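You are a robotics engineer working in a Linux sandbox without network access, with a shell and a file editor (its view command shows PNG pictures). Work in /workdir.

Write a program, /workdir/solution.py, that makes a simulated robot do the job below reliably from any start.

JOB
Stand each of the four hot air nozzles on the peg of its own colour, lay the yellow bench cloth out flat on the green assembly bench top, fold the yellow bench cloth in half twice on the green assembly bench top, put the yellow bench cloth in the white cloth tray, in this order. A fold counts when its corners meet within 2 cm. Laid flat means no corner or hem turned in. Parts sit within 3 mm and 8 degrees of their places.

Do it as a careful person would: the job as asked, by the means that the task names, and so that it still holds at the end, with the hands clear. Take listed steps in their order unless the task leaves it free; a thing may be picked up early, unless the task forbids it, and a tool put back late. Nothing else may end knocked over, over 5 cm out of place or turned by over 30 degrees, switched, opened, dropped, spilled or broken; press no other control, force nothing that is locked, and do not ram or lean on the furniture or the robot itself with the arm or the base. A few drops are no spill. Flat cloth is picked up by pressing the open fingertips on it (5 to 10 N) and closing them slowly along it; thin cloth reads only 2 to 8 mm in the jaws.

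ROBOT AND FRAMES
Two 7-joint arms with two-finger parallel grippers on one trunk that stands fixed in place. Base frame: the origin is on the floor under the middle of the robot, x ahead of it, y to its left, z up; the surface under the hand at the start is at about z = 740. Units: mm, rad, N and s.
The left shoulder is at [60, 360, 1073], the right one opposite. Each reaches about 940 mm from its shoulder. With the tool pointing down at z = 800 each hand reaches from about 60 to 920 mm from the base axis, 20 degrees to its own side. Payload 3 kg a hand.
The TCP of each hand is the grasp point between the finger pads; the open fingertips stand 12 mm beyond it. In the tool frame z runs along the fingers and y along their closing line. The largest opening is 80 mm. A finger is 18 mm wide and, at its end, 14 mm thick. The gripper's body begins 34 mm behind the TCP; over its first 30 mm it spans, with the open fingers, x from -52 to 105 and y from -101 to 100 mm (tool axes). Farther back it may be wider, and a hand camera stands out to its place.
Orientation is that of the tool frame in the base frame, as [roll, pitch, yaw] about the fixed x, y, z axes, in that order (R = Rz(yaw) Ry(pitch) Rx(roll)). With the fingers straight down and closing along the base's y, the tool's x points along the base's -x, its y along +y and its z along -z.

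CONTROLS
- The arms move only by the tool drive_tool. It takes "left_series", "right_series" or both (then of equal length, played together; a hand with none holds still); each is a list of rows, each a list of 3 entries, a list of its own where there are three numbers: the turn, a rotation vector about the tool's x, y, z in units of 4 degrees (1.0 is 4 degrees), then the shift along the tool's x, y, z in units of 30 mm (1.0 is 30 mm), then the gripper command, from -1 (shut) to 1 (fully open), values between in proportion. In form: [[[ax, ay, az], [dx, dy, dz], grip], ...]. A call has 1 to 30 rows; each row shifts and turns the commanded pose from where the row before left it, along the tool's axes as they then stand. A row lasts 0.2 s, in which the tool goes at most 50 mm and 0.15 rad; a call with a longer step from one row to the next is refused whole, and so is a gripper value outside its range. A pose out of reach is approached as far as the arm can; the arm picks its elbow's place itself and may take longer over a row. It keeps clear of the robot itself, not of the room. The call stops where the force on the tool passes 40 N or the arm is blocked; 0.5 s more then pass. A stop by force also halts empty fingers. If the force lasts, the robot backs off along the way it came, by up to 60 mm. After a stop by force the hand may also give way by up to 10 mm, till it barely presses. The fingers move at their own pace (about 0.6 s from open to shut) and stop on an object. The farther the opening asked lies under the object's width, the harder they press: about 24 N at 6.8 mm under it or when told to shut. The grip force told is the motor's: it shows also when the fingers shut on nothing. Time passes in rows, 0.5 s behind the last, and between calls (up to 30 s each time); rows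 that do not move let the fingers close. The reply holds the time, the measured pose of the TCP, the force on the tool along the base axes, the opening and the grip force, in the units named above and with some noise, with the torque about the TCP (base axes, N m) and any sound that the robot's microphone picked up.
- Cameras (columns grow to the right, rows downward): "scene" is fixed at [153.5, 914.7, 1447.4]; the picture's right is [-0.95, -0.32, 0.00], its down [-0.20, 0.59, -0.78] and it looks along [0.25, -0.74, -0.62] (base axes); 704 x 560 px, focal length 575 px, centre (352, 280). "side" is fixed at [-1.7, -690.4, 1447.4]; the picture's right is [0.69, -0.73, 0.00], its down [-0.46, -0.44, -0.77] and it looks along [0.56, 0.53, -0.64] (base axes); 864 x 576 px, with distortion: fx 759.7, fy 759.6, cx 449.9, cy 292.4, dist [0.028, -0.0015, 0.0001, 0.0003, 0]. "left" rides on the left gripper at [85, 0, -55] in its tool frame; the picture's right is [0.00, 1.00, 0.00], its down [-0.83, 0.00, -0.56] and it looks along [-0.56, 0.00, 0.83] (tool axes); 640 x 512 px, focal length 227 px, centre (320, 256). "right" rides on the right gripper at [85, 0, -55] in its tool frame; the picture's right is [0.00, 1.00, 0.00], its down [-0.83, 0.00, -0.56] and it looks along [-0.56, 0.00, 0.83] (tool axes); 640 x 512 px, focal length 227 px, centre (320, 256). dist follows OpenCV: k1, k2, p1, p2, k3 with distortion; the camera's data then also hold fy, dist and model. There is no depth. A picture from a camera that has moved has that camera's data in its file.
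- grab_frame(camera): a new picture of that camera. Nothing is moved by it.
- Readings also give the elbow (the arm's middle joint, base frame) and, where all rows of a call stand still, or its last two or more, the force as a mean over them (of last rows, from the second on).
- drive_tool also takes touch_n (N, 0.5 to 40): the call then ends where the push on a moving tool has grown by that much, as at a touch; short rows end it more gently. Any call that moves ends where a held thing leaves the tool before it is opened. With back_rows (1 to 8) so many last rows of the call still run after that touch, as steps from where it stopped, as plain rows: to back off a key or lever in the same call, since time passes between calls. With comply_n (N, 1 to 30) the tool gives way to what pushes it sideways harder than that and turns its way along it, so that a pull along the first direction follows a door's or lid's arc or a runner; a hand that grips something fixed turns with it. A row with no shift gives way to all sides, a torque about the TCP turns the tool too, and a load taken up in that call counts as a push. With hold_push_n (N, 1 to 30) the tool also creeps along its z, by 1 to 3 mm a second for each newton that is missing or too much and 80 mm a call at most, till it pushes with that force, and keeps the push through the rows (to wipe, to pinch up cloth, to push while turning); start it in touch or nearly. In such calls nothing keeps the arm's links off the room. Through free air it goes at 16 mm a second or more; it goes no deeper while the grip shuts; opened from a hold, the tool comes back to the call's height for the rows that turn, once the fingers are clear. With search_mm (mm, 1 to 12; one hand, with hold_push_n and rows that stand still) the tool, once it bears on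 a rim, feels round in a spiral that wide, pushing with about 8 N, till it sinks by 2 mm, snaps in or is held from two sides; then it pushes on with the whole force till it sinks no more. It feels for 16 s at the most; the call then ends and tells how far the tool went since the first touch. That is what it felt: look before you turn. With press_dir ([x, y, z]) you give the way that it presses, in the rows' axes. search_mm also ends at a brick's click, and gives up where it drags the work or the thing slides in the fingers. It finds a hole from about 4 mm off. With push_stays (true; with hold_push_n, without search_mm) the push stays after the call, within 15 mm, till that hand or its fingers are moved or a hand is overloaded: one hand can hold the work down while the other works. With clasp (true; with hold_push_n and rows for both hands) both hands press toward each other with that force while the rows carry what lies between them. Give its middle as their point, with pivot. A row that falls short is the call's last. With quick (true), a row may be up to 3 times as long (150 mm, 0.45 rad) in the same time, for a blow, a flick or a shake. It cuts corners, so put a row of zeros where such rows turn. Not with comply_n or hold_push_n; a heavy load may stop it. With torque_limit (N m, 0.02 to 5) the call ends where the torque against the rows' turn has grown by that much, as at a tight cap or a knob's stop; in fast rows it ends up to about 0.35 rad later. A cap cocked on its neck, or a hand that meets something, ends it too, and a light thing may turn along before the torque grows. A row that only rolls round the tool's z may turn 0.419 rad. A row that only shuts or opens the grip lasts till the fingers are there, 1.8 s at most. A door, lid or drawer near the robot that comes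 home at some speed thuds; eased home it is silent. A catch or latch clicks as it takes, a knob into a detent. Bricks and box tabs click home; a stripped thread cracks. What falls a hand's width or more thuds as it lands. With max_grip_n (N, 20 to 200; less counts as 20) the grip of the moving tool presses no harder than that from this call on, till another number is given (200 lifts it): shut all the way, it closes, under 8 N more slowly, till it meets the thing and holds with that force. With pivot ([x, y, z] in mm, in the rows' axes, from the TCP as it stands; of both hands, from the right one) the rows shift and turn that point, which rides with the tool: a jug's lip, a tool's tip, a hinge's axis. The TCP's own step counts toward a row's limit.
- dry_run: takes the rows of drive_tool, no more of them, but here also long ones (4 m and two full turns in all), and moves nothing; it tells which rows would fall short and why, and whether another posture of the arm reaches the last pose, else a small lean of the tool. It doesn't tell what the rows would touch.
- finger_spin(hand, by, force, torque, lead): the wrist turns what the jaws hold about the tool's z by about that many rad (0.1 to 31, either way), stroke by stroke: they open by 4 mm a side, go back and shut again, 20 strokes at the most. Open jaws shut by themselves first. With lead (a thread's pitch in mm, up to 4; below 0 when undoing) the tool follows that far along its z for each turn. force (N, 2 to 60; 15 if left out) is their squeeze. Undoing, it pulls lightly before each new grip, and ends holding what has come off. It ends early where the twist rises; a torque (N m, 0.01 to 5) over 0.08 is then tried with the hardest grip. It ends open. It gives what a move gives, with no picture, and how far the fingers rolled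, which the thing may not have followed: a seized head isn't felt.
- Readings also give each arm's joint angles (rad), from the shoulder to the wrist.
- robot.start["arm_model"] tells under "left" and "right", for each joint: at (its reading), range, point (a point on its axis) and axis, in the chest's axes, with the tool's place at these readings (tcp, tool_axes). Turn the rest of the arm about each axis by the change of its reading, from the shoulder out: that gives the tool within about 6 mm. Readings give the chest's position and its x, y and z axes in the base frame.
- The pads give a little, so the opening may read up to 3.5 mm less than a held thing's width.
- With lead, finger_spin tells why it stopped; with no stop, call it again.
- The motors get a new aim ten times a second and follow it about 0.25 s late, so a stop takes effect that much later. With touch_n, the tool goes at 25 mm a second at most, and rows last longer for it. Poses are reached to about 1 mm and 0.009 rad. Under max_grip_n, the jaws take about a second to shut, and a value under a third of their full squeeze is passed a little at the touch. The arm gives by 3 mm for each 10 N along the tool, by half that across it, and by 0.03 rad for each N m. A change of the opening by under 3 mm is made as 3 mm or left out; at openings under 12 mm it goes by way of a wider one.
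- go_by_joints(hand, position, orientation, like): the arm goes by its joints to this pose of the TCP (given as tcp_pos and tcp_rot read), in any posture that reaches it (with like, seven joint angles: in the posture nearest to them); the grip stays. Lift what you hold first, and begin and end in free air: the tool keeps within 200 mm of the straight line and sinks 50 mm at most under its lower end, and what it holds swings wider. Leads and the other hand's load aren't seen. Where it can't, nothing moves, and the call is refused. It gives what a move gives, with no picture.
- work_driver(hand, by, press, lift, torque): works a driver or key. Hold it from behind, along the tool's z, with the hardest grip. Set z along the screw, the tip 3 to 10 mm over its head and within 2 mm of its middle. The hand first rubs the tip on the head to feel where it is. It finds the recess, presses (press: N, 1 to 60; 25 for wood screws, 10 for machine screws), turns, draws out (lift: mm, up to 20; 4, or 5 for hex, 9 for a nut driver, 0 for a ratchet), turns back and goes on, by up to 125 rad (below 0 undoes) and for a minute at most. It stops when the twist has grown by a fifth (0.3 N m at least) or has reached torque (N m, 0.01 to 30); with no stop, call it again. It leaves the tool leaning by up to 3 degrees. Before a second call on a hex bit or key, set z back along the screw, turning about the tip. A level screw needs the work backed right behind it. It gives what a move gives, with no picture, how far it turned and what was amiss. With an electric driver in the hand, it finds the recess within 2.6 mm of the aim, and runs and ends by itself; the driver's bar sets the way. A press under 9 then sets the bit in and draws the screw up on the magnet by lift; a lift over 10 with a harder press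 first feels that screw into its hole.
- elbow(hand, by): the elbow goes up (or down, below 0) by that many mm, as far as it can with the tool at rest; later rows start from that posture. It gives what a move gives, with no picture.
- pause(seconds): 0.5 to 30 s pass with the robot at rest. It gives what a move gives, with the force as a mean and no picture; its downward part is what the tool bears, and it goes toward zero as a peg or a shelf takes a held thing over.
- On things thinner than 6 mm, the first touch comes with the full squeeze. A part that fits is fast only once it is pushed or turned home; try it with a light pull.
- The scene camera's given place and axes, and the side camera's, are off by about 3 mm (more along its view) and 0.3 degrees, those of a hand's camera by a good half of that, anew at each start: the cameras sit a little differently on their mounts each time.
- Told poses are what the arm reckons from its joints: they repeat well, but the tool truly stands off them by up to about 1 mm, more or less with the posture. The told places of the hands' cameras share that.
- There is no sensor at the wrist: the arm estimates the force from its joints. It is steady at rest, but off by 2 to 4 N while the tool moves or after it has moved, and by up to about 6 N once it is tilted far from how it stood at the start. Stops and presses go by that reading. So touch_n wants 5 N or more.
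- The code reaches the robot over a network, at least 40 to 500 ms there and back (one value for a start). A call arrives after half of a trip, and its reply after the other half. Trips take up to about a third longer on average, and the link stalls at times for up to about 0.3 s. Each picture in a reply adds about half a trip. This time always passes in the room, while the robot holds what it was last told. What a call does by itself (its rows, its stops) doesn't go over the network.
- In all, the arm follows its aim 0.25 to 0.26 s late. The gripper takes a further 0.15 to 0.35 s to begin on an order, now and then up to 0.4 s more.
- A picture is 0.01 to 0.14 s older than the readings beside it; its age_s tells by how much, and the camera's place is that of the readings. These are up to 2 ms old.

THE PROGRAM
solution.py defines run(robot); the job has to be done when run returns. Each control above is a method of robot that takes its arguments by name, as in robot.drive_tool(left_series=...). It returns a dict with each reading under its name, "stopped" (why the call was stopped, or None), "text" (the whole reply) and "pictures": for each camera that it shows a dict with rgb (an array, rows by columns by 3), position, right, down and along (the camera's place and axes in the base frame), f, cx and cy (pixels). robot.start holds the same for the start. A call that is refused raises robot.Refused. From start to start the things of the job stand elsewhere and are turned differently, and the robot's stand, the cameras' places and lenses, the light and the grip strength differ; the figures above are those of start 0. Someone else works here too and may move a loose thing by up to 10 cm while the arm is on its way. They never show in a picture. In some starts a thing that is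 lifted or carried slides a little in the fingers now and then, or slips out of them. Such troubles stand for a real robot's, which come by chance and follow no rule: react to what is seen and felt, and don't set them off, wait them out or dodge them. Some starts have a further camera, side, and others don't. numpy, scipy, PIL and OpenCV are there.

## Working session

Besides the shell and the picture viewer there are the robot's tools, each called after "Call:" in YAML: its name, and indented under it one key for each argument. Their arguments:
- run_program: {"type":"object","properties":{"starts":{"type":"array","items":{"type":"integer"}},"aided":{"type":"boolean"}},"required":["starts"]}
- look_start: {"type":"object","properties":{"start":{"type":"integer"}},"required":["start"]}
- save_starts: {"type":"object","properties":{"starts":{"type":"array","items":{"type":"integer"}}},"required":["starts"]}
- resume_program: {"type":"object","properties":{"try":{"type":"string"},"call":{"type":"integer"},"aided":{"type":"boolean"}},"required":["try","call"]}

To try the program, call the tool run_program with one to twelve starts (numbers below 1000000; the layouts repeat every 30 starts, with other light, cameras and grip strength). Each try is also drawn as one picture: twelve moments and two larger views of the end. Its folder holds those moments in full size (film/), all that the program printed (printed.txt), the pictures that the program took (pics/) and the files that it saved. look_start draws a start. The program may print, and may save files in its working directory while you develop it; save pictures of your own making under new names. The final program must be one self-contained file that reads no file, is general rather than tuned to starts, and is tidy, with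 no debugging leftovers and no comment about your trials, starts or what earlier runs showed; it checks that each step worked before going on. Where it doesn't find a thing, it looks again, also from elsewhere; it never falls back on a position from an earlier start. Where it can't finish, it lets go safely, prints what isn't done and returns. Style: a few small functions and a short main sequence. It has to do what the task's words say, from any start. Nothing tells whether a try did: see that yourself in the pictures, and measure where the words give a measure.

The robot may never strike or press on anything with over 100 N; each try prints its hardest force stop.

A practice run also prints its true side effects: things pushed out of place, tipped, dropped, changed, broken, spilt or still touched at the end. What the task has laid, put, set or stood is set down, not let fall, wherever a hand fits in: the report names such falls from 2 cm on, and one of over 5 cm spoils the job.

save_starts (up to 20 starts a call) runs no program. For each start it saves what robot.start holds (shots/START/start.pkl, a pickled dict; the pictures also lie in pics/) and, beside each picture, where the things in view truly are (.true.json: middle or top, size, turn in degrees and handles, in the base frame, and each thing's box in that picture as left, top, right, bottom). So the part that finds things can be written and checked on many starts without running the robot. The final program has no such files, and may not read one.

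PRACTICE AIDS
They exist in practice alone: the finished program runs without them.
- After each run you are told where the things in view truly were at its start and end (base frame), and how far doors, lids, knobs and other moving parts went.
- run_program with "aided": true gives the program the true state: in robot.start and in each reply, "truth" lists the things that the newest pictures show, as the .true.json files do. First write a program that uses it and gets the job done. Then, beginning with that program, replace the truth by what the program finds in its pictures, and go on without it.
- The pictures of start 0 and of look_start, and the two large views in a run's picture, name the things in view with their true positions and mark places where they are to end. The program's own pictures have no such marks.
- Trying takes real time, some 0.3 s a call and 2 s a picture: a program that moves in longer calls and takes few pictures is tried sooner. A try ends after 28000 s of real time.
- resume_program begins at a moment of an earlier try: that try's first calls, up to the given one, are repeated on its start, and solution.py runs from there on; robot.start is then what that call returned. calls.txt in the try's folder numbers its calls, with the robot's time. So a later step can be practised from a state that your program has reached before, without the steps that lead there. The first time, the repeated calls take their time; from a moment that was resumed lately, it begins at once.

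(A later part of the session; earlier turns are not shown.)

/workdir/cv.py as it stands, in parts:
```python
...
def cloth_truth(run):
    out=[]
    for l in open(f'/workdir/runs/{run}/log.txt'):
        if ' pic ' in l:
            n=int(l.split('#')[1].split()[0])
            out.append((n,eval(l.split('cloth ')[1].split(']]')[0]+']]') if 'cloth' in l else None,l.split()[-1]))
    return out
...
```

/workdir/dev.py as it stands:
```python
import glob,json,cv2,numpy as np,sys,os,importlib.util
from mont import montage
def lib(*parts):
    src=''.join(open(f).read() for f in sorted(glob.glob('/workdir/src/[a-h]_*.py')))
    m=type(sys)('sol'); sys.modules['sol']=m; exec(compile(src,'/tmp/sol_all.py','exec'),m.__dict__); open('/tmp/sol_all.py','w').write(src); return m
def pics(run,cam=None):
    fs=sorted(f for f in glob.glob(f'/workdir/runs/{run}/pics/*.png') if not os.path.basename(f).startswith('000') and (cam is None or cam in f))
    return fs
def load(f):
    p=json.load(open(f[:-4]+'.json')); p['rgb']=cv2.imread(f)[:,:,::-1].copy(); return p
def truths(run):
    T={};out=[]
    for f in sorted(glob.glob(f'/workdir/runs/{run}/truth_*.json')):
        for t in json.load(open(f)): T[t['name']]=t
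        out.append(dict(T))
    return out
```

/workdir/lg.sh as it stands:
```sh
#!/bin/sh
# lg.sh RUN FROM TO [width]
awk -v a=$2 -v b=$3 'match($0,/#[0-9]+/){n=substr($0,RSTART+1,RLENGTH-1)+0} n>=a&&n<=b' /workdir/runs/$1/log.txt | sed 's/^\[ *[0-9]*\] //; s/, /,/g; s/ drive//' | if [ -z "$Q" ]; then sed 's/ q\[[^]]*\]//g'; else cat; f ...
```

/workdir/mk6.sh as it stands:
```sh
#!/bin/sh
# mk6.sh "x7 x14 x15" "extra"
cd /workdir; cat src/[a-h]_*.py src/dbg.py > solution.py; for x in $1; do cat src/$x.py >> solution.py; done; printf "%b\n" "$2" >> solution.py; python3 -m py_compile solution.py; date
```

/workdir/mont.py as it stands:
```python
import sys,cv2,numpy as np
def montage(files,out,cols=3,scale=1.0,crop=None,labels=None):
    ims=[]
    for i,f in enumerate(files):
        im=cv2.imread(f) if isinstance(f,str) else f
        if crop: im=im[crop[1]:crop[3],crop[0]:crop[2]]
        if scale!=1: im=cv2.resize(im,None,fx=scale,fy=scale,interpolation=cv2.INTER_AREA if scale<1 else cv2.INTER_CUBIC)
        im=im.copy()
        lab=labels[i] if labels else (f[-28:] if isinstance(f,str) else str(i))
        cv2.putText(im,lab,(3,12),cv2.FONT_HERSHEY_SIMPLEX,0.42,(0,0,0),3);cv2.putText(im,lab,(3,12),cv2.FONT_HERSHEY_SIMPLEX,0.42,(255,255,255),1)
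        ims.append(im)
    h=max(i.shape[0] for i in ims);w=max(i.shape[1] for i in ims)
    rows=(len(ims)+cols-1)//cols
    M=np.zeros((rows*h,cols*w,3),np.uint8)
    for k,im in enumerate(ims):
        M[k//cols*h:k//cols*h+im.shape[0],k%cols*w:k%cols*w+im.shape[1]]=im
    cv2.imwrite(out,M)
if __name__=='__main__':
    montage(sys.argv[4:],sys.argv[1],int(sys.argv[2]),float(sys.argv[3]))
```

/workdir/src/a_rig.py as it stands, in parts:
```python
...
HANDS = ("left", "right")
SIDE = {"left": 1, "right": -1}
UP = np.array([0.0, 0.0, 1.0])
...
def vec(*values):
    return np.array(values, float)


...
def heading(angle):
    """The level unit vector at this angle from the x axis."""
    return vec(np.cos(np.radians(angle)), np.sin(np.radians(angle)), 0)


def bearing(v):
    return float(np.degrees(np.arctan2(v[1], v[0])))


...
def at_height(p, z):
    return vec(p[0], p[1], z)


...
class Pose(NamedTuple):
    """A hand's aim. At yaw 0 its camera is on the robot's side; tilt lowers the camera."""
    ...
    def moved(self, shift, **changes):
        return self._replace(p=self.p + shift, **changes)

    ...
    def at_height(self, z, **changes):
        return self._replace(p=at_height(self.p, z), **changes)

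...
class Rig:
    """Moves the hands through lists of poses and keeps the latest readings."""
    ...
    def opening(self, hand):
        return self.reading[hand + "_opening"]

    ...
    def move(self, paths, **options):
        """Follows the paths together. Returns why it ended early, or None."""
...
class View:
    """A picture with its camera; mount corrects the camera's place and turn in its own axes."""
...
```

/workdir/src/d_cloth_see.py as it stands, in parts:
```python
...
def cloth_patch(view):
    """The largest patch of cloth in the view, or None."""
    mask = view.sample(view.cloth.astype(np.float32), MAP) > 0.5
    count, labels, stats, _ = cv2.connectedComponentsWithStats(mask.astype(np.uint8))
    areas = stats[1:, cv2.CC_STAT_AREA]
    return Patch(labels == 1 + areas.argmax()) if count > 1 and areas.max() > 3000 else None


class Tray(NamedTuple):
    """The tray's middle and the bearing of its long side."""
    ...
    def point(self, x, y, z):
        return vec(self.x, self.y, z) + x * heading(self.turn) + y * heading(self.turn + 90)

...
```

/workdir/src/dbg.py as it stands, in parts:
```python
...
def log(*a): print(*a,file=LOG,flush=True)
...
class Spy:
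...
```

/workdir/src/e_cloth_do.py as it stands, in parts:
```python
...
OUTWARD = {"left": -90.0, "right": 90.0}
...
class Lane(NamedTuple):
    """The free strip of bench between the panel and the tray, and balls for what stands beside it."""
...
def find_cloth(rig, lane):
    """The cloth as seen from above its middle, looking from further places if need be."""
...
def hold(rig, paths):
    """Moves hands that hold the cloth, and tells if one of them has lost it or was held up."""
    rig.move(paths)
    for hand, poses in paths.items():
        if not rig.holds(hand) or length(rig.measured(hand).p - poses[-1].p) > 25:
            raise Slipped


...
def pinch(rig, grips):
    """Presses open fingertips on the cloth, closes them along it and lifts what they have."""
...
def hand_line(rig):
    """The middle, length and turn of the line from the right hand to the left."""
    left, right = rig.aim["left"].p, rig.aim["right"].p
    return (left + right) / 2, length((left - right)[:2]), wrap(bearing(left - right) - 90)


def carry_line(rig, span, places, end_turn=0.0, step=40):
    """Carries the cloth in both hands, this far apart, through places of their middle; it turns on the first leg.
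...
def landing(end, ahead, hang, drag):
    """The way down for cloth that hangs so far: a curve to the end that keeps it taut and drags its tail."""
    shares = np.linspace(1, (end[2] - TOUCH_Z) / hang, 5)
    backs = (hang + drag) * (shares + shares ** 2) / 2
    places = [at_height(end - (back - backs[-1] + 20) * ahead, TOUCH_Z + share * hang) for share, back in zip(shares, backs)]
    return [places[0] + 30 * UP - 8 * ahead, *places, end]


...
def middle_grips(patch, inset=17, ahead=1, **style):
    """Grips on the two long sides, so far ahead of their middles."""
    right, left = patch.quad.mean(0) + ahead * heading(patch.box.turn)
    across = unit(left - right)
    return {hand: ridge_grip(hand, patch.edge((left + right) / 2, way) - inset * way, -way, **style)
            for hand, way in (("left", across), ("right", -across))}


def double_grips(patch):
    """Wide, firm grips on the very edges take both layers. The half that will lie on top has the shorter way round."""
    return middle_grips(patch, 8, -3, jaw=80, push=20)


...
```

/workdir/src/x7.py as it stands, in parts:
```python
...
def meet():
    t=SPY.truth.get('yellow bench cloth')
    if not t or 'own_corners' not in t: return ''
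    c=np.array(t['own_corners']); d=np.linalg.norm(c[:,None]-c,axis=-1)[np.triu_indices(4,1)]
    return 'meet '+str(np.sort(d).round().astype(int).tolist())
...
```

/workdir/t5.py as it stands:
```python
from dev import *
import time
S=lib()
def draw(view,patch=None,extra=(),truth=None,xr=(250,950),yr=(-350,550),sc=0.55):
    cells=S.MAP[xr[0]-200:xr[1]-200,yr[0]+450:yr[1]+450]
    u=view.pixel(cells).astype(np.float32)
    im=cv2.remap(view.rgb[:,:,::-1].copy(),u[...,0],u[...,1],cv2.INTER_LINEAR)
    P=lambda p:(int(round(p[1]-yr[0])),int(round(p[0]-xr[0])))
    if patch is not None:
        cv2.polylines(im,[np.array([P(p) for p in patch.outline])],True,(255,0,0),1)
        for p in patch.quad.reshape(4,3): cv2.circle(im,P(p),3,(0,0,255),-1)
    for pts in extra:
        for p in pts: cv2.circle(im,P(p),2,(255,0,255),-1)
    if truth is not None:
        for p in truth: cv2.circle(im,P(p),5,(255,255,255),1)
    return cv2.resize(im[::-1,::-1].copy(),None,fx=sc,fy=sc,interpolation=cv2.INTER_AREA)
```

Call:
run_program:
  starts: [4,10,20,22]
  aided: true

```text
start 4: the program ran to its end; ended at 444 s after 171 calls; force stops 0; side effects: none; picture: runs/063_start4/film.png
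truly, at the start (base frame, mm): fine nozzle middle [450.0, -312.0, 769.0], turned 57.0 degrees; small nozzle middle [501.0, -231.0, 769.0], turned -90.0 degrees; medium nozzle middle [444.0, -229.0, 769.0], turned -38.0 degrees; wide nozzle middle [501.0, -277.0, 769.0], turned -90.0 degrees; yellow bench cloth middle [578.0, 43.0, 763.0], its own corners [[631.0, 69.0, 741.0], [668.0, -5.0, 752.0], [537.0, -43.0, 741.0], [605.0, 163.0, 768.0]], 16% lying open; green assembly bench top top [700.0, 60.0, 740.0], turned -90.0 degrees; white cloth tray top [583.0, 383.0, 744.0], turned 98.0 degrees; nozzle panel middle [535.0, -300.0, 744.0], turned -90.0 degrees; nozzle rack middle [585.0, -300.0, 760.0], turned -90.0 degrees; cloth tray middle [583.0, 383.0, 755.0], turned -82.0 degrees
truly, at the end (base frame, mm): fine nozzle middle [450.0, -312.0, 769.0], turned 57.0 degrees; small nozzle middle [501.0, -231.0, 769.0], turned -90.0 degrees; medium nozzle middle [444.0, -229.0, 769.0], turned -38.0 degrees; wide nozzle middle [501.0, -277.0, 769.0], turned -90.0 degrees; yellow bench cloth middle [611.0, 37.0, 742.0], its own corners [[715.0, -109.0, 747.0], [715.0, 178.0, 743.0], [416.0, 187.0, 741.0], [434.0, -90.0, 741.0]], 86% lying open; green assembly bench top top [700.0, 60.0, 740.0], turned -90.0 degrees; white cloth tray top [583.0, 383.0, 744.0], turned 98.0 degrees; nozzle panel middle [535.0, -300.0, 744.0], turned -90.0 degrees; nozzle rack middle [585.0, -300.0, 760.0], turned -90.0 degrees; cloth tray middle [583.0, 383.0, 755.0], turned -82.0 degrees
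Not done: folding the cloth and putting it in the tray (cap).

start 10: the program ran to its end; ended at 498 s after 198 calls; force stops 0; side effects: none; picture: runs/063_start10/film.png
truly, at the start (base frame, mm): fine nozzle middle [294.0, -461.0, 752.0], turned 77.0 degrees; small nozzle middle [391.0, -372.0, 769.0], turned -23.0 degrees; medium nozzle middle [292.0, -423.0, 751.0], turned 76.0 degrees; wide nozzle middle [294.0, -312.0, 752.0], turned -87.0 degrees; yellow bench cloth middle [445.0, -10.0, 760.0], its own corners [[499.0, 23.0, 741.0], [549.0, -42.0, 751.0], [413.0, -92.0, 741.0], [452.0, 122.0, 743.0]], 18% lying open; green assembly bench top top [600.0, -40.0, 740.0], turned -90.0 degrees; white cloth tray top [469.0, 277.0, 744.0], turned 76.0 degrees; nozzle rack middle [485.0, -400.0, 760.0], turned -90.0 degrees; nozzle panel middle [435.0, -400.0, 744.0], turned -90.0 degrees; cloth tray middle [469.0, 277.0, 755.0], turned -104.0 degrees
truly, at the end (base frame, mm): fine nozzle middle [294.0, -461.0, 752.0], turned 77.0 degrees; small nozzle middle [391.0, -372.0, 769.0], turned -23.0 degrees; medium nozzle middle [292.0, -423.0, 751.0], turned 76.0 degrees; wide nozzle middle [294.0, -312.0, 752.0], turned -87.0 degrees; yellow bench cloth middle [507.0, -60.0, 766.0], its own corners [[566.0, -50.0, 744.0], [533.0, -104.0, 763.0], [573.0, -78.0, 752.0], [569.0, -96.0, 756.0]], 13% lying open; green assembly bench top top [600.0, -40.0, 740.0], turned -90.0 degrees; white cloth tray top [469.0, 277.0, 744.0], turned 76.0 degrees; nozzle rack middle [485.0, -400.0, 760.0], turned -90.0 degrees; nozzle panel middle [435.0, -400.0, 744.0], turned -90.0 degrees; cloth tray middle [469.0, 277.0, 755.0], turned -104.0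 degrees
Not done: folding the cloth and putting it in the tray (cap).

start 20: the program ran to its end; ended at 476 s after 202 calls; force stops 0; side effects: none; picture: runs/063_start20/film.png
truly, at the start (base frame, mm): fine nozzle middle [448.0, -238.0, 769.0], turned -4.0 degrees; small nozzle middle [531.0, -234.0, 769.0], turned -81.0 degrees; medium nozzle middle [493.0, -369.0, 769.0], turned -90.0 degrees; wide nozzle middle [475.0, -317.0, 769.0], turned -32.0 degrees; yellow bench cloth middle [526.0, 84.0, 765.0], its own corners [[595.0, 126.0, 741.0], [606.0, 48.0, 748.0], [467.0, 32.0, 757.0], [581.0, 192.0, 741.0]], 17% lying open; green assembly bench top top [700.0, 60.0, 740.0], turned -90.0 degrees; white cloth tray top [556.0, 372.0, 744.0], turned 106.0 degrees; nozzle rack middle [585.0, -300.0, 760.0], turned -90.0 degrees; nozzle panel middle [535.0, -300.0, 744.0], turned -90.0 degrees; cloth tray middle [556.0, 372.0, 755.0], turned -74.0 degrees
truly, at the end (base frame, mm): fine nozzle middle [448.0, -238.0, 769.0], turned -4.0 degrees; small nozzle middle [531.0, -234.0, 769.0], turned -81.0 degrees; medium nozzle middle [493.0, -369.0, 769.0], turned -90.0 degrees; wide nozzle middle [475.0, -317.0, 769.0], turned -32.0 degrees; yellow bench cloth middle [485.0, 0.0, 745.0], its own corners [[431.0, -243.0, 776.0], [603.0, -69.0, 741.0], [456.0, 217.0, 741.0], [652.0, 84.0, 741.0]], 55% lying open; green assembly bench top top [700.0, 60.0, 740.0], turned -90.0 degrees; white cloth tray top [556.0, 372.0, 744.0], turned 106.0 degrees; nozzle panel middle [535.0, -300.0, 744.0], turned -90.0 degrees; nozzle rack middle [585.0, -300.0, 760.0], turned -90.0 degrees; cloth tray middle [556.0, 372.0, 755.0], turned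 -74.0 degrees
Not done: folding the cloth and putting it in the tray (cap).

start 22: the program ran to its end; ended at 384 s after 143 calls; force stops 0; side effects: none; picture: runs/063_start22/film.png
truly, at the start (base frame, mm): fine nozzle middle [348.0, -468.0, 769.0], turned 41.0 degrees; small nozzle middle [350.0, -329.0, 769.0], turned 89.0 degrees; medium nozzle middle [415.0, -548.0, 751.0], turned 57.0 degrees; wide nozzle middle [357.0, -404.0, 769.0], turned -88.0 degrees; yellow bench cloth middle [523.0, -31.0, 765.0], its own corners [[579.0, 5.0, 742.0], [605.0, -72.0, 751.0], [465.0, -65.0, 761.0], [568.0, 78.0, 741.0]], 16% lying open; green assembly bench top top [600.0, -40.0, 740.0], turned -90.0 degrees; white cloth tray top [527.0, 290.0, 744.0], turned 83.0 degrees; nozzle rack middle [485.0, -400.0, 760.0], turned -90.0 degrees; nozzle panel middle [435.0, -400.0, 744.0], turned -90.0 degrees; cloth tray middle [527.0, 290.0, 755.0], turned -97.0 degrees
truly, at the end (base frame, mm): fine nozzle middle [348.0, -468.0, 769.0], turned 41.0 degrees; small nozzle middle [350.0, -329.0, 769.0], turned 89.0 degrees; medium nozzle middle [415.0, -548.0, 751.0], turned 57.0 degrees; wide nozzle middle [357.0, -404.0, 769.0], turned -88.0 degrees; yellow bench cloth middle [518.0, 289.0, 749.0], its own corners [[602.0, 204.0, 750.0], [609.0, 207.0, 751.0], [615.0, 214.0, 745.0], [618.0, 230.0, 754.0]], 26% lying open; green assembly bench top top [600.0, -40.0, 740.0], turned -90.0 degrees; white cloth tray top [527.0, 290.0, 744.0], turned 83.0 degrees; cloth tray middle [527.0, 290.0, 755.0], turned -97.0 degrees; nozzle rack middle [485.0, -400.0, 760.0], turned -90.0 degrees; nozzle panel middle [435.0, -400.0, 744.0],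 turned -90.0 degrees
The job is done.
```

```bash
cd /workdir && python3 cs.py '063*'
```

```text
== 063_start10
 put_cloth_away lane (350,-75.5,Tray(468.8,276.1,-14.0))
#10 [212,173,-54] mid [444,-2] A23284 0.18 diagonal p36:2 l p36:2 r325 p36:2 l378 short_hem SLIP#40[take_short_hem<lay_flat]
#47 [465,177,-89] mid [432,-62] A45669 0.35 diagonal p36:2 l p44:3 r358 short_hem p36:2 spread:180
#79 [390,296,3] mid [570,-64] A111510 blunt 1/15/4/3 flaw 10/26/68/37 0.89 s:26 s:26
#90 [421,297,3] mid [554,-63] A121092 blunt 4/7/5/3 flaw 11/22/19/11 L [410,402] W [279,292] []  meet [274,296,399,411,493,498] 0.97 smooth
#95 [423,301,3] mid [578,-61] A123456 blunt 3/7/3/3 flaw 6/17/13/6 L [413,408] W [284,295] []  meet [280,298,406,416,498,506] 0.99 p36:2+36:2 spread:90
#106 [423,273,-1] mid [566,-90] A109783 blunt 12/0/2/-1 flaw 43/44/5/22 0.89 s:26 s:26 s:26
#114 [418,300,-2] mid [564,-66] A121578 blunt 13/1/3/3 flaw 7/21/16/23 L [403,404] W [284,292] []  meet [277,294,400,403,482,503] 0.98 s:18
#122 [421,299,-2] mid [564,-66] A121562 blunt 10/0/4/3 flaw 8/20/16/19 L [409,404] W [281,292] []  meet [278,294,402,403,485,503] 0.98 p36:2+36:2 spread:-180
#133 [390,301,-0.5] mid [577,-77] A115537 blunt 2/0/9/3 flaw 12/5/33/42 0.93 s:26 s:26
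#143 [421,300,-0.1] mid [560,-76] A124295 blunt 2/1/9/3 flaw 12/8/4/12 L [410,416] W [289,290] [0] FLAT meet [282,290,406,415,494,507] 1.0 fold_once at[[-207,-144,1],[-209,146,2],[206,150,7],[199,-132,14]] p36:2+36:2 o2.2,2.2
#153 [305,213,30] mid [530,-81] A63701 L [295,300] W [202,206] [1]  meet [8,22,282,285,296,299] 0.51 fold_again at[[-146,-98,1],[153,-100,1],[150,-101,9],[-131,-92,16]] p80:3+80:3 o2.9,2.9
#163 [219,172,-64] mid [601,-83] A33731 L [191,198] W [149,160] []  meet [16,26,28,35,44,50] 0.27 diagonal p36:2 l p36:3 r184 SLIP#187[take_tip<take_tip<take_diagonal<lay_flat]
#196 [174,122,-54] mid [508,-59] A15828 0.13 withdraw
   [1281] #198 t=498.2 driv
== 063_start20
 put_cloth_away lane (371.0,20.1,Tray(555.0,372.3,16.4))
#8 [173,161,-76] mid [526,97] A21306 0.17 diagonal p36:4 r p36:2 l358 short_hem p36:2 spread:180
#41 [317,297,-87] mid [521,55] A71139 0.56 s:26
#45 [318,298,-87] mid [520,55] A71234 0.56 diagonal p36:3 l p36:2 r378 short_hem p36:2 spread:180
#77 [390,301,0.0] mid [597,16] A112694 blunt -2/0/5/4 flaw 8/5/34/49 0.9 s:26 s:26
#86 [408,301,-1] mid [584,10] A115199 blunt 6/1/4/3 flaw 6/21/37/40 0.92 s:26 s:26
#93 [409,301,-1] mid [584,10] A115512 blunt 6/2/5/4 flaw 7/26/36/36 0.92 p36:2+36:2 spread:-180
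#104 [391,301,-1] mid [597,17] A115272 blunt 2/1/13/3 flaw 16/4/32/47 0.92 s:26 s:26
#113 [422,300,-0.7] mid [583,18] A124498 blunt 4/3/13/2 flaw 16/7/5/17 L [406,416] W [289,289] [0]  meet [289,291,409,418,500,510] 0.99 s:18
#120 [422,302,-1] mid [583,17] A125054 blunt 5/3/5/2 flaw 5/8/5/7 L [413,416] W [288,295] [0] FLAT meet [289,297,416,418,510,510] 1.0 fold_once at[[-208,-145,1],[-209,144,1],[209,148,1],[208,-149,1]] p36:2+36:2 o2.4,2.7
#131 [304,213,30] mid [548,18] A63699 L [296,297] W [203,207] [1]  meet [2,3,296,296,297,298] 0.51 fold_again at[[-145,-98,1],[152,-101,1],[153,-104,2],[-144,-99,2]] p80:4+80:5 o3.5,5.1
#142 [219,156,-59] mid [627,13] A32898 L [208,211] W [149,147] [2]  meet [3,4,5,7,8,10] 0.26 at[[-135,-189,3],[-132,-186,2],[-126,-190,2],[-133,-188,5]] stow p44:7
#156 [217,155,8] mid [536,361] A31384 L [194,209] W [141,148] []  meet [3,4,5,16,18,19] 0.25 diagonal p36:3 l p44:3 r302 p36:2 l386 short_hem p36:0 SLIP#194[hold<pinch<pinch<take_short_hem<lay_flat]
#200 [500,245,-88] mid [496,9] A70310 0.55 withdraw
   [1277] #202 t=476.0 driv
== 063_start22
 put_cloth_away lane (350,-62.7,Tray(525.2,291.1,-7.5))
#8 [172,158,-66] mid [523,-14] A20563 0.16 diagonal p44:3 r p36:2 l288 p36:2 r385 short_hem p36:2 spread:180
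#54 [394,298,-1] mid [573,-69] A112567 blunt 0/-1/7/5 flaw 17/5/38/39 0.92 s:26 s:26
#64 [425,295,-2] mid [557,-68] A121220 blunt 7/0/6/5 flaw 15/15/7/13 L [409,410] W [283,286] []  meet [282,289,412,414,493,511] 0.98 smooth
#69 [422,299,-2] mid [586,-68] A121366 blunt 7/2/1/4 flaw 8/13/8/12 L [407,412] W [286,290] []  meet [284,294,413,415,495,515] 0.98 p36:2+36:2 spread:-90
#80 [424,268,-2] mid [576,-56] A109502 blunt 0/3/4/1 flaw 50/36/5/7 0.88 s:26 s:26 s:26
#91 [412,302,-2] mid [574,-86] A120047 blunt 4/3/3/1 flaw 10/9/16/25 0.97 s:26 s:26
#99 [413,303,-2] mid [575,-86] A120277 blunt 3/3/2/2 flaw 8/8/17/23 0.97 smooth
#104 [416,300,-4] mid [601,-82] A122608 blunt 4/4/-1/5 flaw 5/9/10/11 L [408,411] W [290,291] [0] FLAT meet [293,293,408,412,503,504] 0.99 fold_once at[[-202,-150,1],[-204,143,9],[208,142,5],[206,-151,4]] p36:2+36:2 o2.2,2.2
#115 [303,211,29] mid [527,-66] A62769 L [291,301] W [204,204] [1]  meet [10,10,290,293,294,297] 0.51 fold_again at[[-144,-97,1],[152,-100,1],[150,-101,11],[-141,-104,6]] p80:4+80:6 o4.0,6.1
#126 [226,160,-57] mid [609,-72] A34002 L [208,209] W [137,155] [2]  meet [4,10,11,24,30,31] 0.28 at[[-136,-187,6],[-135,-183,5],[-126,-186,1],[-109,-201,8]] stow p44:4
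#139 [214,162,-3] mid [514,289] A32522 L [201,197] W [144,155] [2]  meet [8,11,17,19,25,31] 0.26 lane (350,-62.5,Tray(524.8,291.2,-7.3)) withdraw
   [ 945] #143 t=384.3 driv
== 063_start4
 put_cloth_away lane (373.0,34.7,Tray(583.8,384.4,7.7))
#8 [220,136,-76] mid [582,55] A20138 0.16 diagonal p44:3 l p36:2 r298 p44:4 l320 p44:2 r269 p36:2 l349 short_hem p36:2 spread:180
#75 [385,237,0.8] mid [590,46] A74253 0.59 s:26
#79 [385,236,1] mid [590,46] A74323 0.59 p36:2+36:3 spread:-90
#90 [397,260,-0.6] mid [593,31] A95903 0.75 s:26
#97 [396,290,4] mid [587,16] A99290 0.78 p36:2+36:2 spread:0
#109 [386,280,-5] mid [595,61] A90962 0.72 s:26
#113 [392,282,-7] mid [615,65] A96962 0.77 p36:3+36:3 spread:-180
#125 [389,302,4] mid [576,43] A110653 blunt 16/23/-1/3 flaw 10/54/75/52 0.87 s:26 s:26
#134 [395,301,4] mid [566,42] A114168 blunt -3/0/-1/3 flaw 7/15/30/31 0.91 s:26 s:26 s:26 s:26
#147 [396,303,4] mid [566,42] A114428 blunt -3/-1/-1/3 flaw 6/12/30/30 0.91 p36:2+36:0 SLIP#151[hold<pinch<pinch<lay_flat]
#158 [395,298,6] mid [562,45] A112749 blunt -2/-1/0/7 flaw 21/3/38/27 0.9 p36:2+36:2 spread:0
#169 [361,299,-1] mid [591,39] A105131 blunt 17/3/2/2 flaw 14/24/65/80 0.86 withdraw
   [1125] #171 t=444.2 driv
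```

```bash
cd /workdir && Y=-300,300 X=320,860 python3 cv.py 0.55 5 063_start4:75,90,97,109,113,125,134,147,158,169 063_start20:41,77,86,93,104,113,120 063_start22:54,64,69
```

```text
20
```

View /workdir/view/a.png

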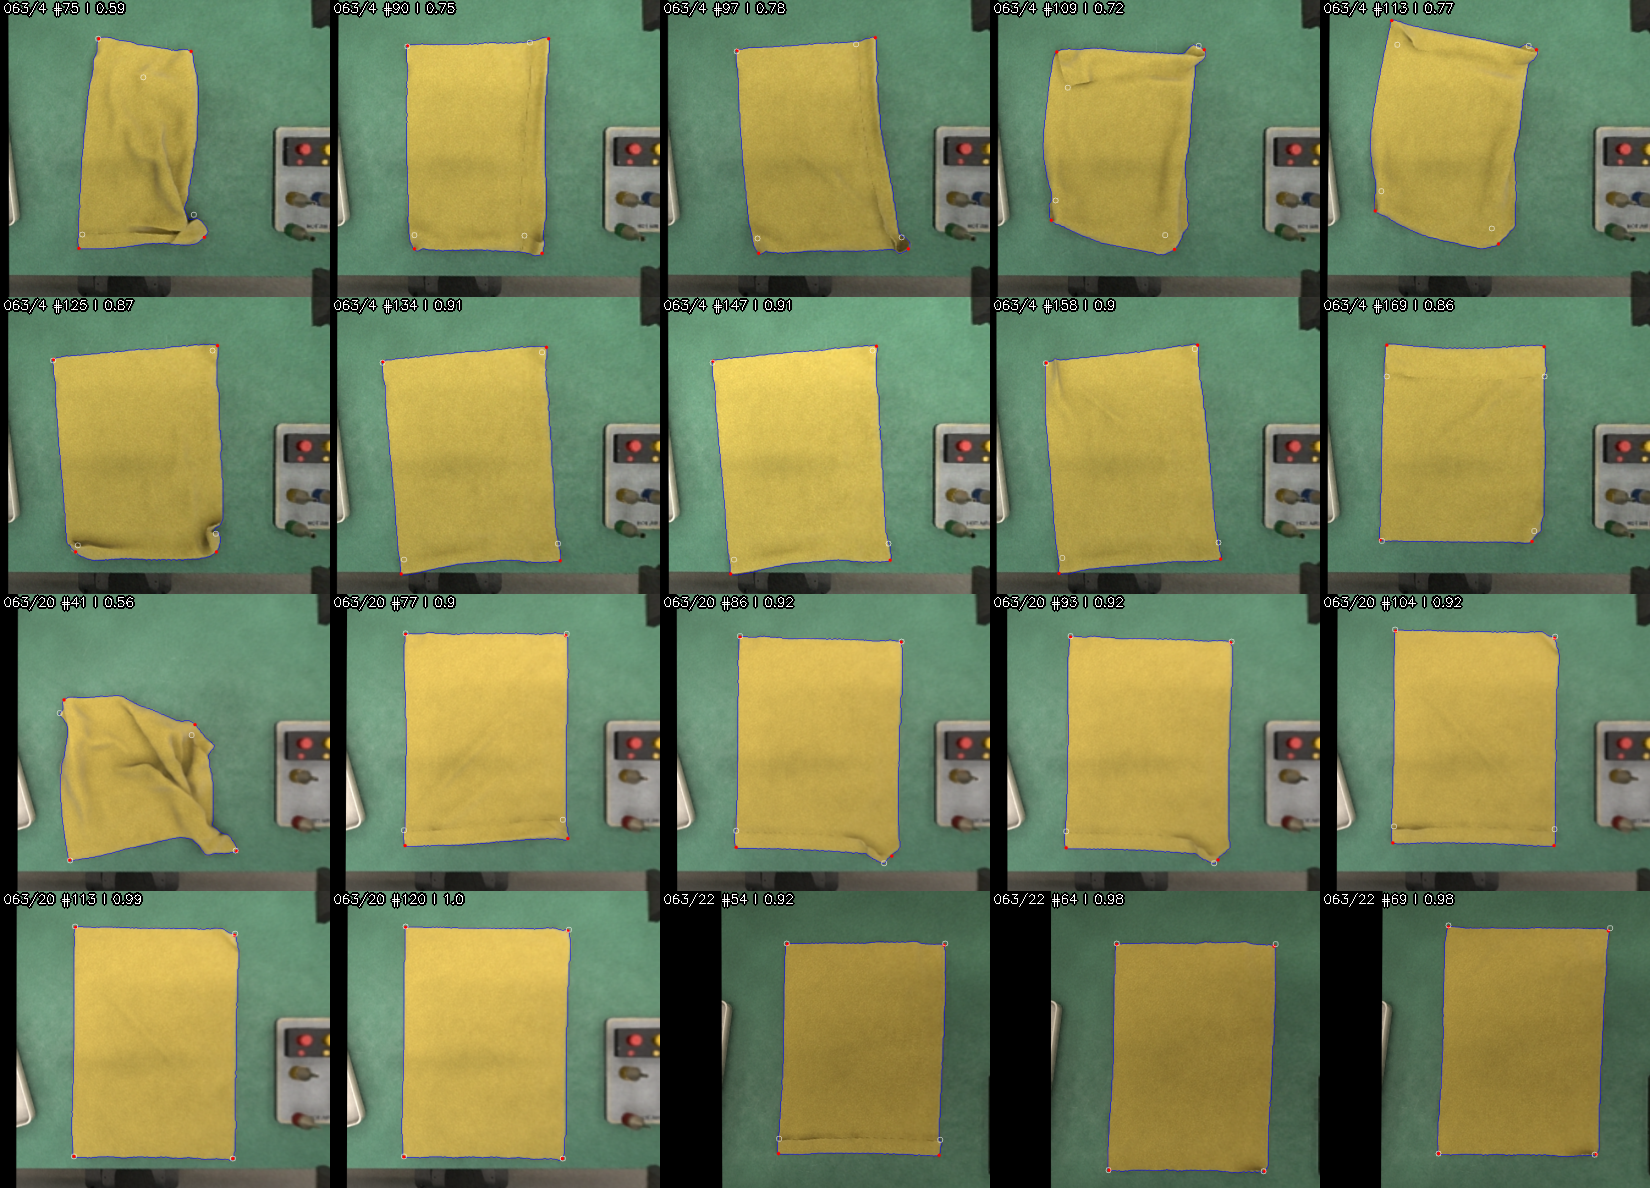

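```bash
cd /workdir && cat > z.py <<'EOF'
# python3 z.py SCALE COLS HALF run:call,... : ortho zooms centred on the cloth
from dev import *
from t5 import draw,S
from cv import cloth_truth
sc=float(sys.argv[1]);cols=int(sys.argv[2]);h=int(sys.argv[3]);I=[];L=[]
for a in sys.argv[4:]:
    run,x=a.split(':'); ns=list(map(int,x.split(','))); ct=cloth_truth(run)
    for f,(n,T,op) in zip(pics(run)[-len(ct):],ct):
        if n not in ns: continue
        v=S.View(load(f)); p=S.cloth_patch(v); m=p.middle.astype(int)
        I.append(draw(v,p,truth=T,sc=sc,xr=(m[0]-h,m[0]+h),yr=(m[1]-h,m[1]+h))); L.append(f'{run[:3]}/{run[9:]} #{n}')
montage(I,'view/a.png',cols,labels=L)
EOF
python3 z.py 1.1 4 190 063_start20:131,142,156 063_start22:115,126,139 063_start10:153,163; ./lg.sh 063_start22 115 126 170; ./lg.sh 063_start20 77 85 150
```

```text
#115 pic left cloth [[446,-224,741],[706,-81,741],[704,-83,751],[453,-229,746]] 0.51
   SEE box [303.7,211.1,29.7] mid [527.2,-66.4] area 62769 blunt 3/0/5/0 flaw 94/94/116/127 L [291.6,301.8] W [204.4,204.8] [1]  meet [10,10,290,293,294,297] 0.51
STEP fold_again t=321.6 #115
   NOTE at[[-144,-97,1],[152,-100,1],[150,-101,11],[-141,-104,6]]
#116 t=325.6  |l [476.3,16.0,780.3] F[0.6,-0.6,0.0] o80.0 |r [571.9,-153.2,779.8] F[0.2,0.4,0.1] o80.0 
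#117 t=327.3  |l [476.5,15.9,759.4] F[0.0,0.0,0.5] o80.0 |r [571.5,-153.3,760.4] F[0.8,0.9,1.2] o80.0 
#118 t=329.9  |l [479.6,13.3,754.1] F[1.8,0.8,16.1] o23.7 |r [572.5,-151.5,754.7] F[-0.7,-1.9,20.5] o32.5 
#119 t=331.7  |l [479.5,13.2,754.2] F[2.7,-1.3,9.8] o4.2 |r [572.9,-150.8,754.7] F[1.2,-0.5,13.5] o6.4 
#120 t=332.9  |l [477.1,14.3,773.3] F[1.0,0.2,0.1] o3.8 |r [570.4,-151.5,773.1] F[-0.2,0.0,-0.1] o5.9 
   NOTE p80:4+80:6
#121 t=334.7  |l [477.2,15.9,912.0] F[-0.3,-1.0,0.0] o3.8 |r [571.7,-153.0,911.9] F[-0.2,1.4,-1.0] o5.9 
#122 t=338.7  |l [591.4,35.2,766.0] F[0.6,-1.3,0.2] o4.0 |r [688.0,-131.7,766.0] F[-0.2,1.6,0.6] o6.1 
   NOTE o4.0,6.1
#123 t=342.2  |l [661.9,76.4,865.4] F[-0.5,-1.9,0.2] o79.8 |r [758.6,-90.9,866.4] F[0.2,0.8,-0.4] o80.0 
#124 t=345.5  |r [469.9,-519.4,1002.3] F[0.1,0.3,0.0] o80.0 
#125 t=347.6  |l [561.2,-62.2,1099.9] F[1.0,-0.8,-1.5] o79.8 
#126 pic left cloth [[596,-194,746],[595,-190,745],[604,-188,741],[626,-193,748]] 0.28
   SEE box [226.5,160.8,-57.1] mid [609.5,-72.2] area 34002 blunt 9/6/11/-1 flaw 152/160/209/218 L [208.5,209.3] W [137.4,155.7] [2]  meet [4,10,11,24,30,31] 0.28
   NOTE at[[-136,-187,6],[-135,-183,5],[-126,-186,1],[-109,-201,8]]
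STEP stow t=347.6 #126
#77 pic left cloth [[787,-131,741],[788,162,741],[430,165,742],[449,-124,743]] 0.9
   SEE box [390.3,301.0,0.0] mid [597.8,16.7] area 112694 blunt -2/0/5/4 flaw 8/5/34/49 L [369.7,383.8] W [296.6,290.7] []  meet [290,293,338,358,444,
STEP sweep_open t=175.0 #77 26
#78 t=177.6  |l [466.3,134.6,779.8] F[-0.4,0.8,1.7] o0.0 
#79 t=182.4  |l [372.2,133.7,856.7] F[-0.1,0.5,0.3] o0.0 
STEP sweep_open t=182.4 #79 26
#80 t=185.0  |l [470.4,518.7,1001.2] F[0.3,-0.3,1.0] o79.9 
#81 t=187.0 go_by  |l [470.4,520.0,999.8] F[-0.9,0.7,0.4] o79.9 
#82 t=190.1  |r [480.4,-103.3,778.2] F[0.7,-0.1,1.9] o0.0 
#83 t=194.9  |r [385.1,-103.6,856.2] F[-0.3,0.3,0.0] o0.0 
#84 t=197.5  |r [470.4,-520.3,1001.6] F[0.2,2.6,0.3] o79.9 
#85 t=200.6  |l [580.6,19.6,1099.9] F[0.4,0.1,1.2] o79.9 
```

View /workdir/view/a.png

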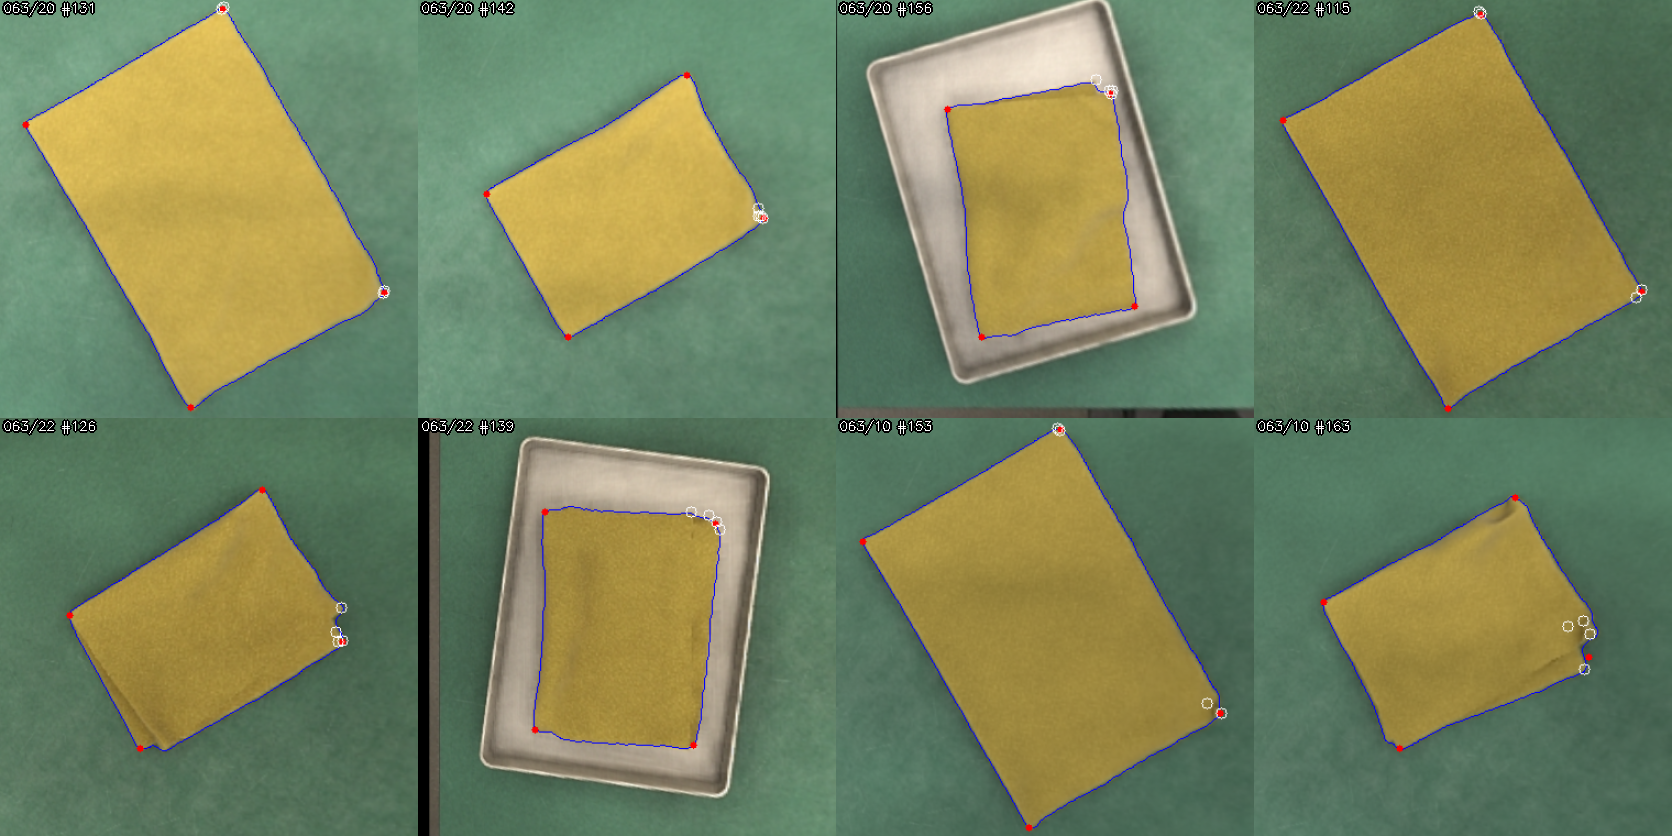

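```bash
cd /workdir && cat > src/x21.py <<'EOF'
LANES={12:(374.,29,Tray(658.8,393,17.7)),7:(372.,32.5,Tray(597.9,387.9,-11.6)),10:(350.,-75.2,Tray(469,276.1,-13.8)),20:(371.,20.2,Tray(555.6,372,16.2)),22:(350.,-62.5,Tray(525.6,291.4,-7.3)),4:(373.,34.5,Tray(584,384.5,8))}
def show(rig,lane):
    patch=find_cloth(rig,lane); print(np.round(patch.box),len(patch.cells),meet())
    return patch
def snap(rig,tag,turn,m,cam='scene'):
    rig.robot.grab_frame(camera=cam); c=np.array(SPY.truth['yellow bench cloth']['own_corners'])
    print(tag,str(((c-at_height(m,740))@vec(heading(turn),heading(turn+90),UP).T).round().astype(int).tolist()).replace(', ',','),rig.opening('left'),rig.opening('right'))
def variant():
    import os
    for k in range(99):
        try: os.mkdir(f'/workdir/lock/{START}_{k}'); return k
        except FileExistsError: pass
def run(robot):
    global START
    spy=Spy(robot); spy.cloth_on=True; rig=Rig(spy); patch=cloth_patch(View(robot.start['pictures']['left']))
    START=min(AMONG,key=lambda s:abs(LANES[s][1]-4-patch.middle[1])); lane=Lane(*LANES[START],np.array([[0,0,-999,1.]]))
    try: experiment(rig,lane,patch)
    except Exception: log(traceback.format_exc()); print(traceback.format_exc()[-300:])
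EOF
cat > src/x27.py <<'EOF'
AMONG=(10,20,22)
def experiment(rig,lane,patch):
    grips=double_grips(patch); l,r=grips['left'][0].p,grips['right'][0].p; t=bearing(l-r)-90; mid=lambda:hand_line(rig)[0]
    snap(rig,'at',t,(l+r)/2)
    pinch(rig,grips); snap(rig,'pinched',t,mid())
    middle, span, turn = hand_line(rig)
    places = landing(lane.point(290, 15, 766), heading(30), 130, 50)
    carry_line(rig, span + 3, [at_height(middle, places[0][2])], turn, 30); snap(rig,'hung',t,mid())
    carry_line(rig, span + 3, places, 30, 30); m=mid(); snap(rig,'laid',30,m)
    way = ((36, 0, 10), (36, 0, 10), (81, 0, 12), (81, 100, 30))
    rig.move({hand: [rig.aim[hand].moved(ahead * heading(30) + rise * UP, jaw=80, step=step) for ahead, rise, step in way] for hand in HANDS})
    snap(rig,'free',30,m)
EOF
mkdir -p lock; ./mk6.sh "x7 x21 x27" ""
```

```text
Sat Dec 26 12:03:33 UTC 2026
```

Call:
resume_program:
  try: "063_start22"
  call: 115
  aided: true

```text
start 22: the program ran to its end; ended at 346 s after 13 calls; force stops 0; side effects: none; picture: runs/064_start22/film.png
truly, at the start (base frame, mm): fine nozzle middle [348.0, -468.0, 769.0], turned 41.0 degrees; small nozzle middle [350.0, -329.0, 769.0], turned 89.0 degrees; medium nozzle middle [415.0, -548.0, 751.0], turned 57.0 degrees; wide nozzle middle [357.0, -404.0, 769.0], turned -88.0 degrees; yellow bench cloth middle [523.0, -31.0, 765.0], its own corners [[579.0, 5.0, 742.0], [605.0, -72.0, 751.0], [465.0, -65.0, 761.0], [568.0, 78.0, 741.0]], 16% lying open; green assembly bench top top [600.0, -40.0, 740.0], turned -90.0 degrees; white cloth tray top [527.0, 290.0, 744.0], turned 83.0 degrees; nozzle rack middle [485.0, -400.0, 760.0], turned -90.0 degrees; nozzle panel middle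 [435.0, -400.0, 744.0], turned -90.0 degrees; cloth tray middle [527.0, 290.0, 755.0], turned -97.0 degrees
truly, at the end (base frame, mm): fine nozzle middle [348.0, -468.0, 769.0], turned 41.0 degrees; small nozzle middle [350.0, -329.0, 769.0], turned 89.0 degrees; medium nozzle middle [415.0, -548.0, 751.0], turned 57.0 degrees; wide nozzle middle [357.0, -404.0, 769.0], turned -88.0 degrees; yellow bench cloth middle [615.0, -69.0, 745.0], its own corners [[598.0, -189.0, 746.0], [599.0, -186.0, 744.0], [609.0, -184.0, 741.0], [630.0, -190.0, 745.0]], 27% lying open; green assembly bench top top [600.0, -40.0, 740.0], turned -90.0 degrees; white cloth tray top [527.0, 290.0, 744.0], turned 83.0 degrees; cloth tray middle [527.0, 290.0, 755.0], turned -97.0 degrees; nozzle rack middle [485.0, -400.0, 760.0], turned -90.0 degrees
at [[-144,-97,1],[152,-100,1],[150,-101,11],[-141,-105,6]] 80.0 80.0
pinched [[-111,-100,1],[115,-102,1],[111,-102,12],[-101,-109,6]] 3.0 4.6
hung [[-16,-99,43],[6,-99,43],[19,-101,47],[-24,-112,63]] 3.0 4.6
laid [[-115,-101,6],[-110,-100,4],[-101,-103,1],[-101,-112,9]] 3.0 4.6
free [[-107,-102,6],[-105,-99,4],[-95,-103,1],[-80,-118,5]] 79.8 80.0
```

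```bash
cd /workdir && cat > src/x27.py <<'EOF'
AMONG=(10,20,22)
def fold2(rig,lane,patch,ahead=0,jaw=80,push=20,inset=8,z=766,roll=0,x=290,way=((36,0,80,10),(36,0,80,10),(81,0,80,12),(81,100,80,30)),drag=50):
    grips=middle_grips(patch,inset,ahead,jaw=jaw,push=push); l,r=grips['left'][0].p,grips['right'][0].p; t=bearing(l-r)-90; mid=lambda:hand_line(rig)[0]
    pinch(rig,grips); snap(rig,'pinched',t,mid())
    middle, span, turn = hand_line(rig)
    places = landing(lane.point(x, 15, z), heading(30), 150-jaw/4, drag)
    carry_line(rig, span + 3, [at_height(middle, places[0][2])], turn, 30); snap(rig,'hung',t,mid())
    if roll:
        paths={h:[Pose(p+SIDE[h]*(span+3)/2*heading(120),30+OUTWARD[h],roll=-SIDE[h]*roll*k/6,jaw=0,step=30) for k,p in enumerate(places)] for h in HANDS}; hold(rig,paths)
    else: carry_line(rig, span + 3, places, 30, 30)
    m=mid(); snap(rig,'laid',30,m)
    rig.move({hand: [rig.aim[hand].moved(a * heading(30) + rise * UP, jaw=j, step=step) for a, rise, j, step in way] for hand in HANDS})
    snap(rig,'free',30,m); print(meet())
def experiment(rig,lane,patch):
    v=V[variant()]; print(v); fold2(rig,lane,patch,**v)
EOF
rm -rf lock/*; ./mk6.sh "x7 x21 x27" "W=((36,0,80,10),(36,0,80,10),(100,0,80,12),(100,80,80,30))\nV=[dict(z=790,way=W),dict(z=790,way=W,jaw=62),dict(z=785,roll=35,x=200,jaw=46,way=((14,0,30,10),(14,0,30,10),(70,15,30,12),(70,80,30,30)))]"
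```

```text
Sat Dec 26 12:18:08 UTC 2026
```

Call:
resume_program:
  try: "063_start22"
  call: 115
  aided: true

```text
start 22: the program ran to its end; ended at 345 s after 12 calls; force stops 0; side effects: none; picture: runs/065_start22/film.png
truly, at the start (base frame, mm): fine nozzle middle [348.0, -468.0, 769.0], turned 41.0 degrees; small nozzle middle [350.0, -329.0, 769.0], turned 89.0 degrees; medium nozzle middle [415.0, -548.0, 751.0], turned 57.0 degrees; wide nozzle middle [357.0, -404.0, 769.0], turned -88.0 degrees; yellow bench cloth middle [523.0, -31.0, 765.0], its own corners [[579.0, 5.0, 742.0], [605.0, -72.0, 751.0], [465.0, -65.0, 761.0], [568.0, 78.0, 741.0]], 16% lying open; green assembly bench top top [600.0, -40.0, 740.0], turned -90.0 degrees; white cloth tray top [527.0, 290.0, 744.0], turned 83.0 degrees; nozzle rack middle [485.0, -400.0, 760.0], turned -90.0 degrees; nozzle panel middle [435.0, -400.0, 744.0], turned -90.0 degrees; cloth tray middle [527.0, 290.0, 755.0], turned -97.0 degrees
truly, at the end (base frame, mm): fine nozzle middle [348.0, -468.0, 769.0], turned 41.0 degrees; small nozzle middle [350.0, -329.0, 769.0], turned 89.0 degrees; medium nozzle middle [415.0, -548.0, 751.0], turned 57.0 degrees; wide nozzle middle [357.0, -404.0, 769.0], turned -88.0 degrees; yellow bench cloth middle [620.0, -67.0, 745.0], its own corners [[605.0, -188.0, 744.0], [608.0, -183.0, 743.0], [624.0, -179.0, 741.0], [622.0, -190.0, 749.0]], 27% lying open; green assembly bench top top [600.0, -40.0, 740.0], turned -90.0 degrees; white cloth tray top [527.0, 290.0, 744.0], turned 83.0 degrees; cloth tray middle [527.0, 290.0, 755.0], turned -97.0 degrees; nozzle rack middle [485.0, -400.0, 760.0], turned -90.0 degrees
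{'z': 790, 'way': ((36, 0, 80, 10), (36, 0, 80, 10), (100, 0, 80, 12), (100, 80, 80, 30))}
pinched [[-112,-99,1],[115,-101,1],[110,-102,11],[-95,-109,7]] 3.2 6.1
hung [[-9,-99,39],[5,-96,41],[18,-99,45],[-18,-110,58]] 3.2 6.2
laid [[-105,-102,4],[-99,-100,2],[-83,-104,1],[-90,-112,8]] 3.2 6.1
free [[-101,-104,4],[-95,-101,3],[-80,-106,1],[-87,-114,9]] 79.5 80.0
meet [6, 14, 17, 17, 18, 21]
```

Call:
resume_program:
  try: "063_start22"
  call: 115
  aided: true

```text
start 22: the program ran to its end; ended at 345 s after 12 calls; force stops 0; side effects: none; picture: runs/066_start22/film.png
truly, at the start (base frame, mm): fine nozzle middle [348.0, -468.0, 769.0], turned 41.0 degrees; small nozzle middle [350.0, -329.0, 769.0], turned 89.0 degrees; medium nozzle middle [415.0, -548.0, 751.0], turned 57.0 degrees; wide nozzle middle [357.0, -404.0, 769.0], turned -88.0 degrees; yellow bench cloth middle [523.0, -31.0, 765.0], its own corners [[579.0, 5.0, 742.0], [605.0, -72.0, 751.0], [465.0, -65.0, 761.0], [568.0, 78.0, 741.0]], 16% lying open; green assembly bench top top [600.0, -40.0, 740.0], turned -90.0 degrees; white cloth tray top [527.0, 290.0, 744.0], turned 83.0 degrees; nozzle rack middle [485.0, -400.0, 760.0], turned -90.0 degrees; nozzle panel middle [435.0, -400.0, 744.0], turned -90.0 degrees; cloth tray middle [527.0, 290.0, 755.0], turned -97.0 degrees
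truly, at the end (base frame, mm): fine nozzle middle [348.0, -468.0, 769.0], turned 41.0 degrees; small nozzle middle [350.0, -329.0, 769.0], turned 89.0 degrees; medium nozzle middle [415.0, -548.0, 751.0], turned 57.0 degrees; wide nozzle middle [357.0, -404.0, 769.0], turned -88.0 degrees; yellow bench cloth middle [582.0, -52.0, 752.0], its own corners [[526.0, -116.0, 748.0], [584.0, -79.0, 741.0], [592.0, -180.0, 741.0], [597.0, -184.0, 748.0]], 29% lying open; green assembly bench top top [600.0, -40.0, 740.0], turned -90.0 degrees; white cloth tray top [527.0, 290.0, 744.0], turned 83.0 degrees; cloth tray middle [527.0, 290.0, 755.0], turned -97.0 degrees; nozzle rack middle [485.0, -400.0, 760.0], turned -90.0 degrees
{'z': 790, 'way': ((36, 0, 80, 10), (36, 0, 80, 10), (100, 0, 80, 12), (100, 80, 80, 30)), 'jaw': 62}
pinched [[-126,-95,1],[133,-97,1],[127,-97,12],[-117,-102,7]] 2.2 10.2
hung [[-22,-42,1],[66,-29,1],[21,-94,33],[-6,-99,46]] 2.2 10.2
laid [[-132,-3,3],[-67,0,1],[-113,-91,1],[-111,-98,8]] 2.2 10.2
free [[-133,-2,8],[-64,1,1],[-108,-91,1],[-105,-97,8]] 80.0 80.0
meet [9, 69, 92, 98, 101, 106]
```

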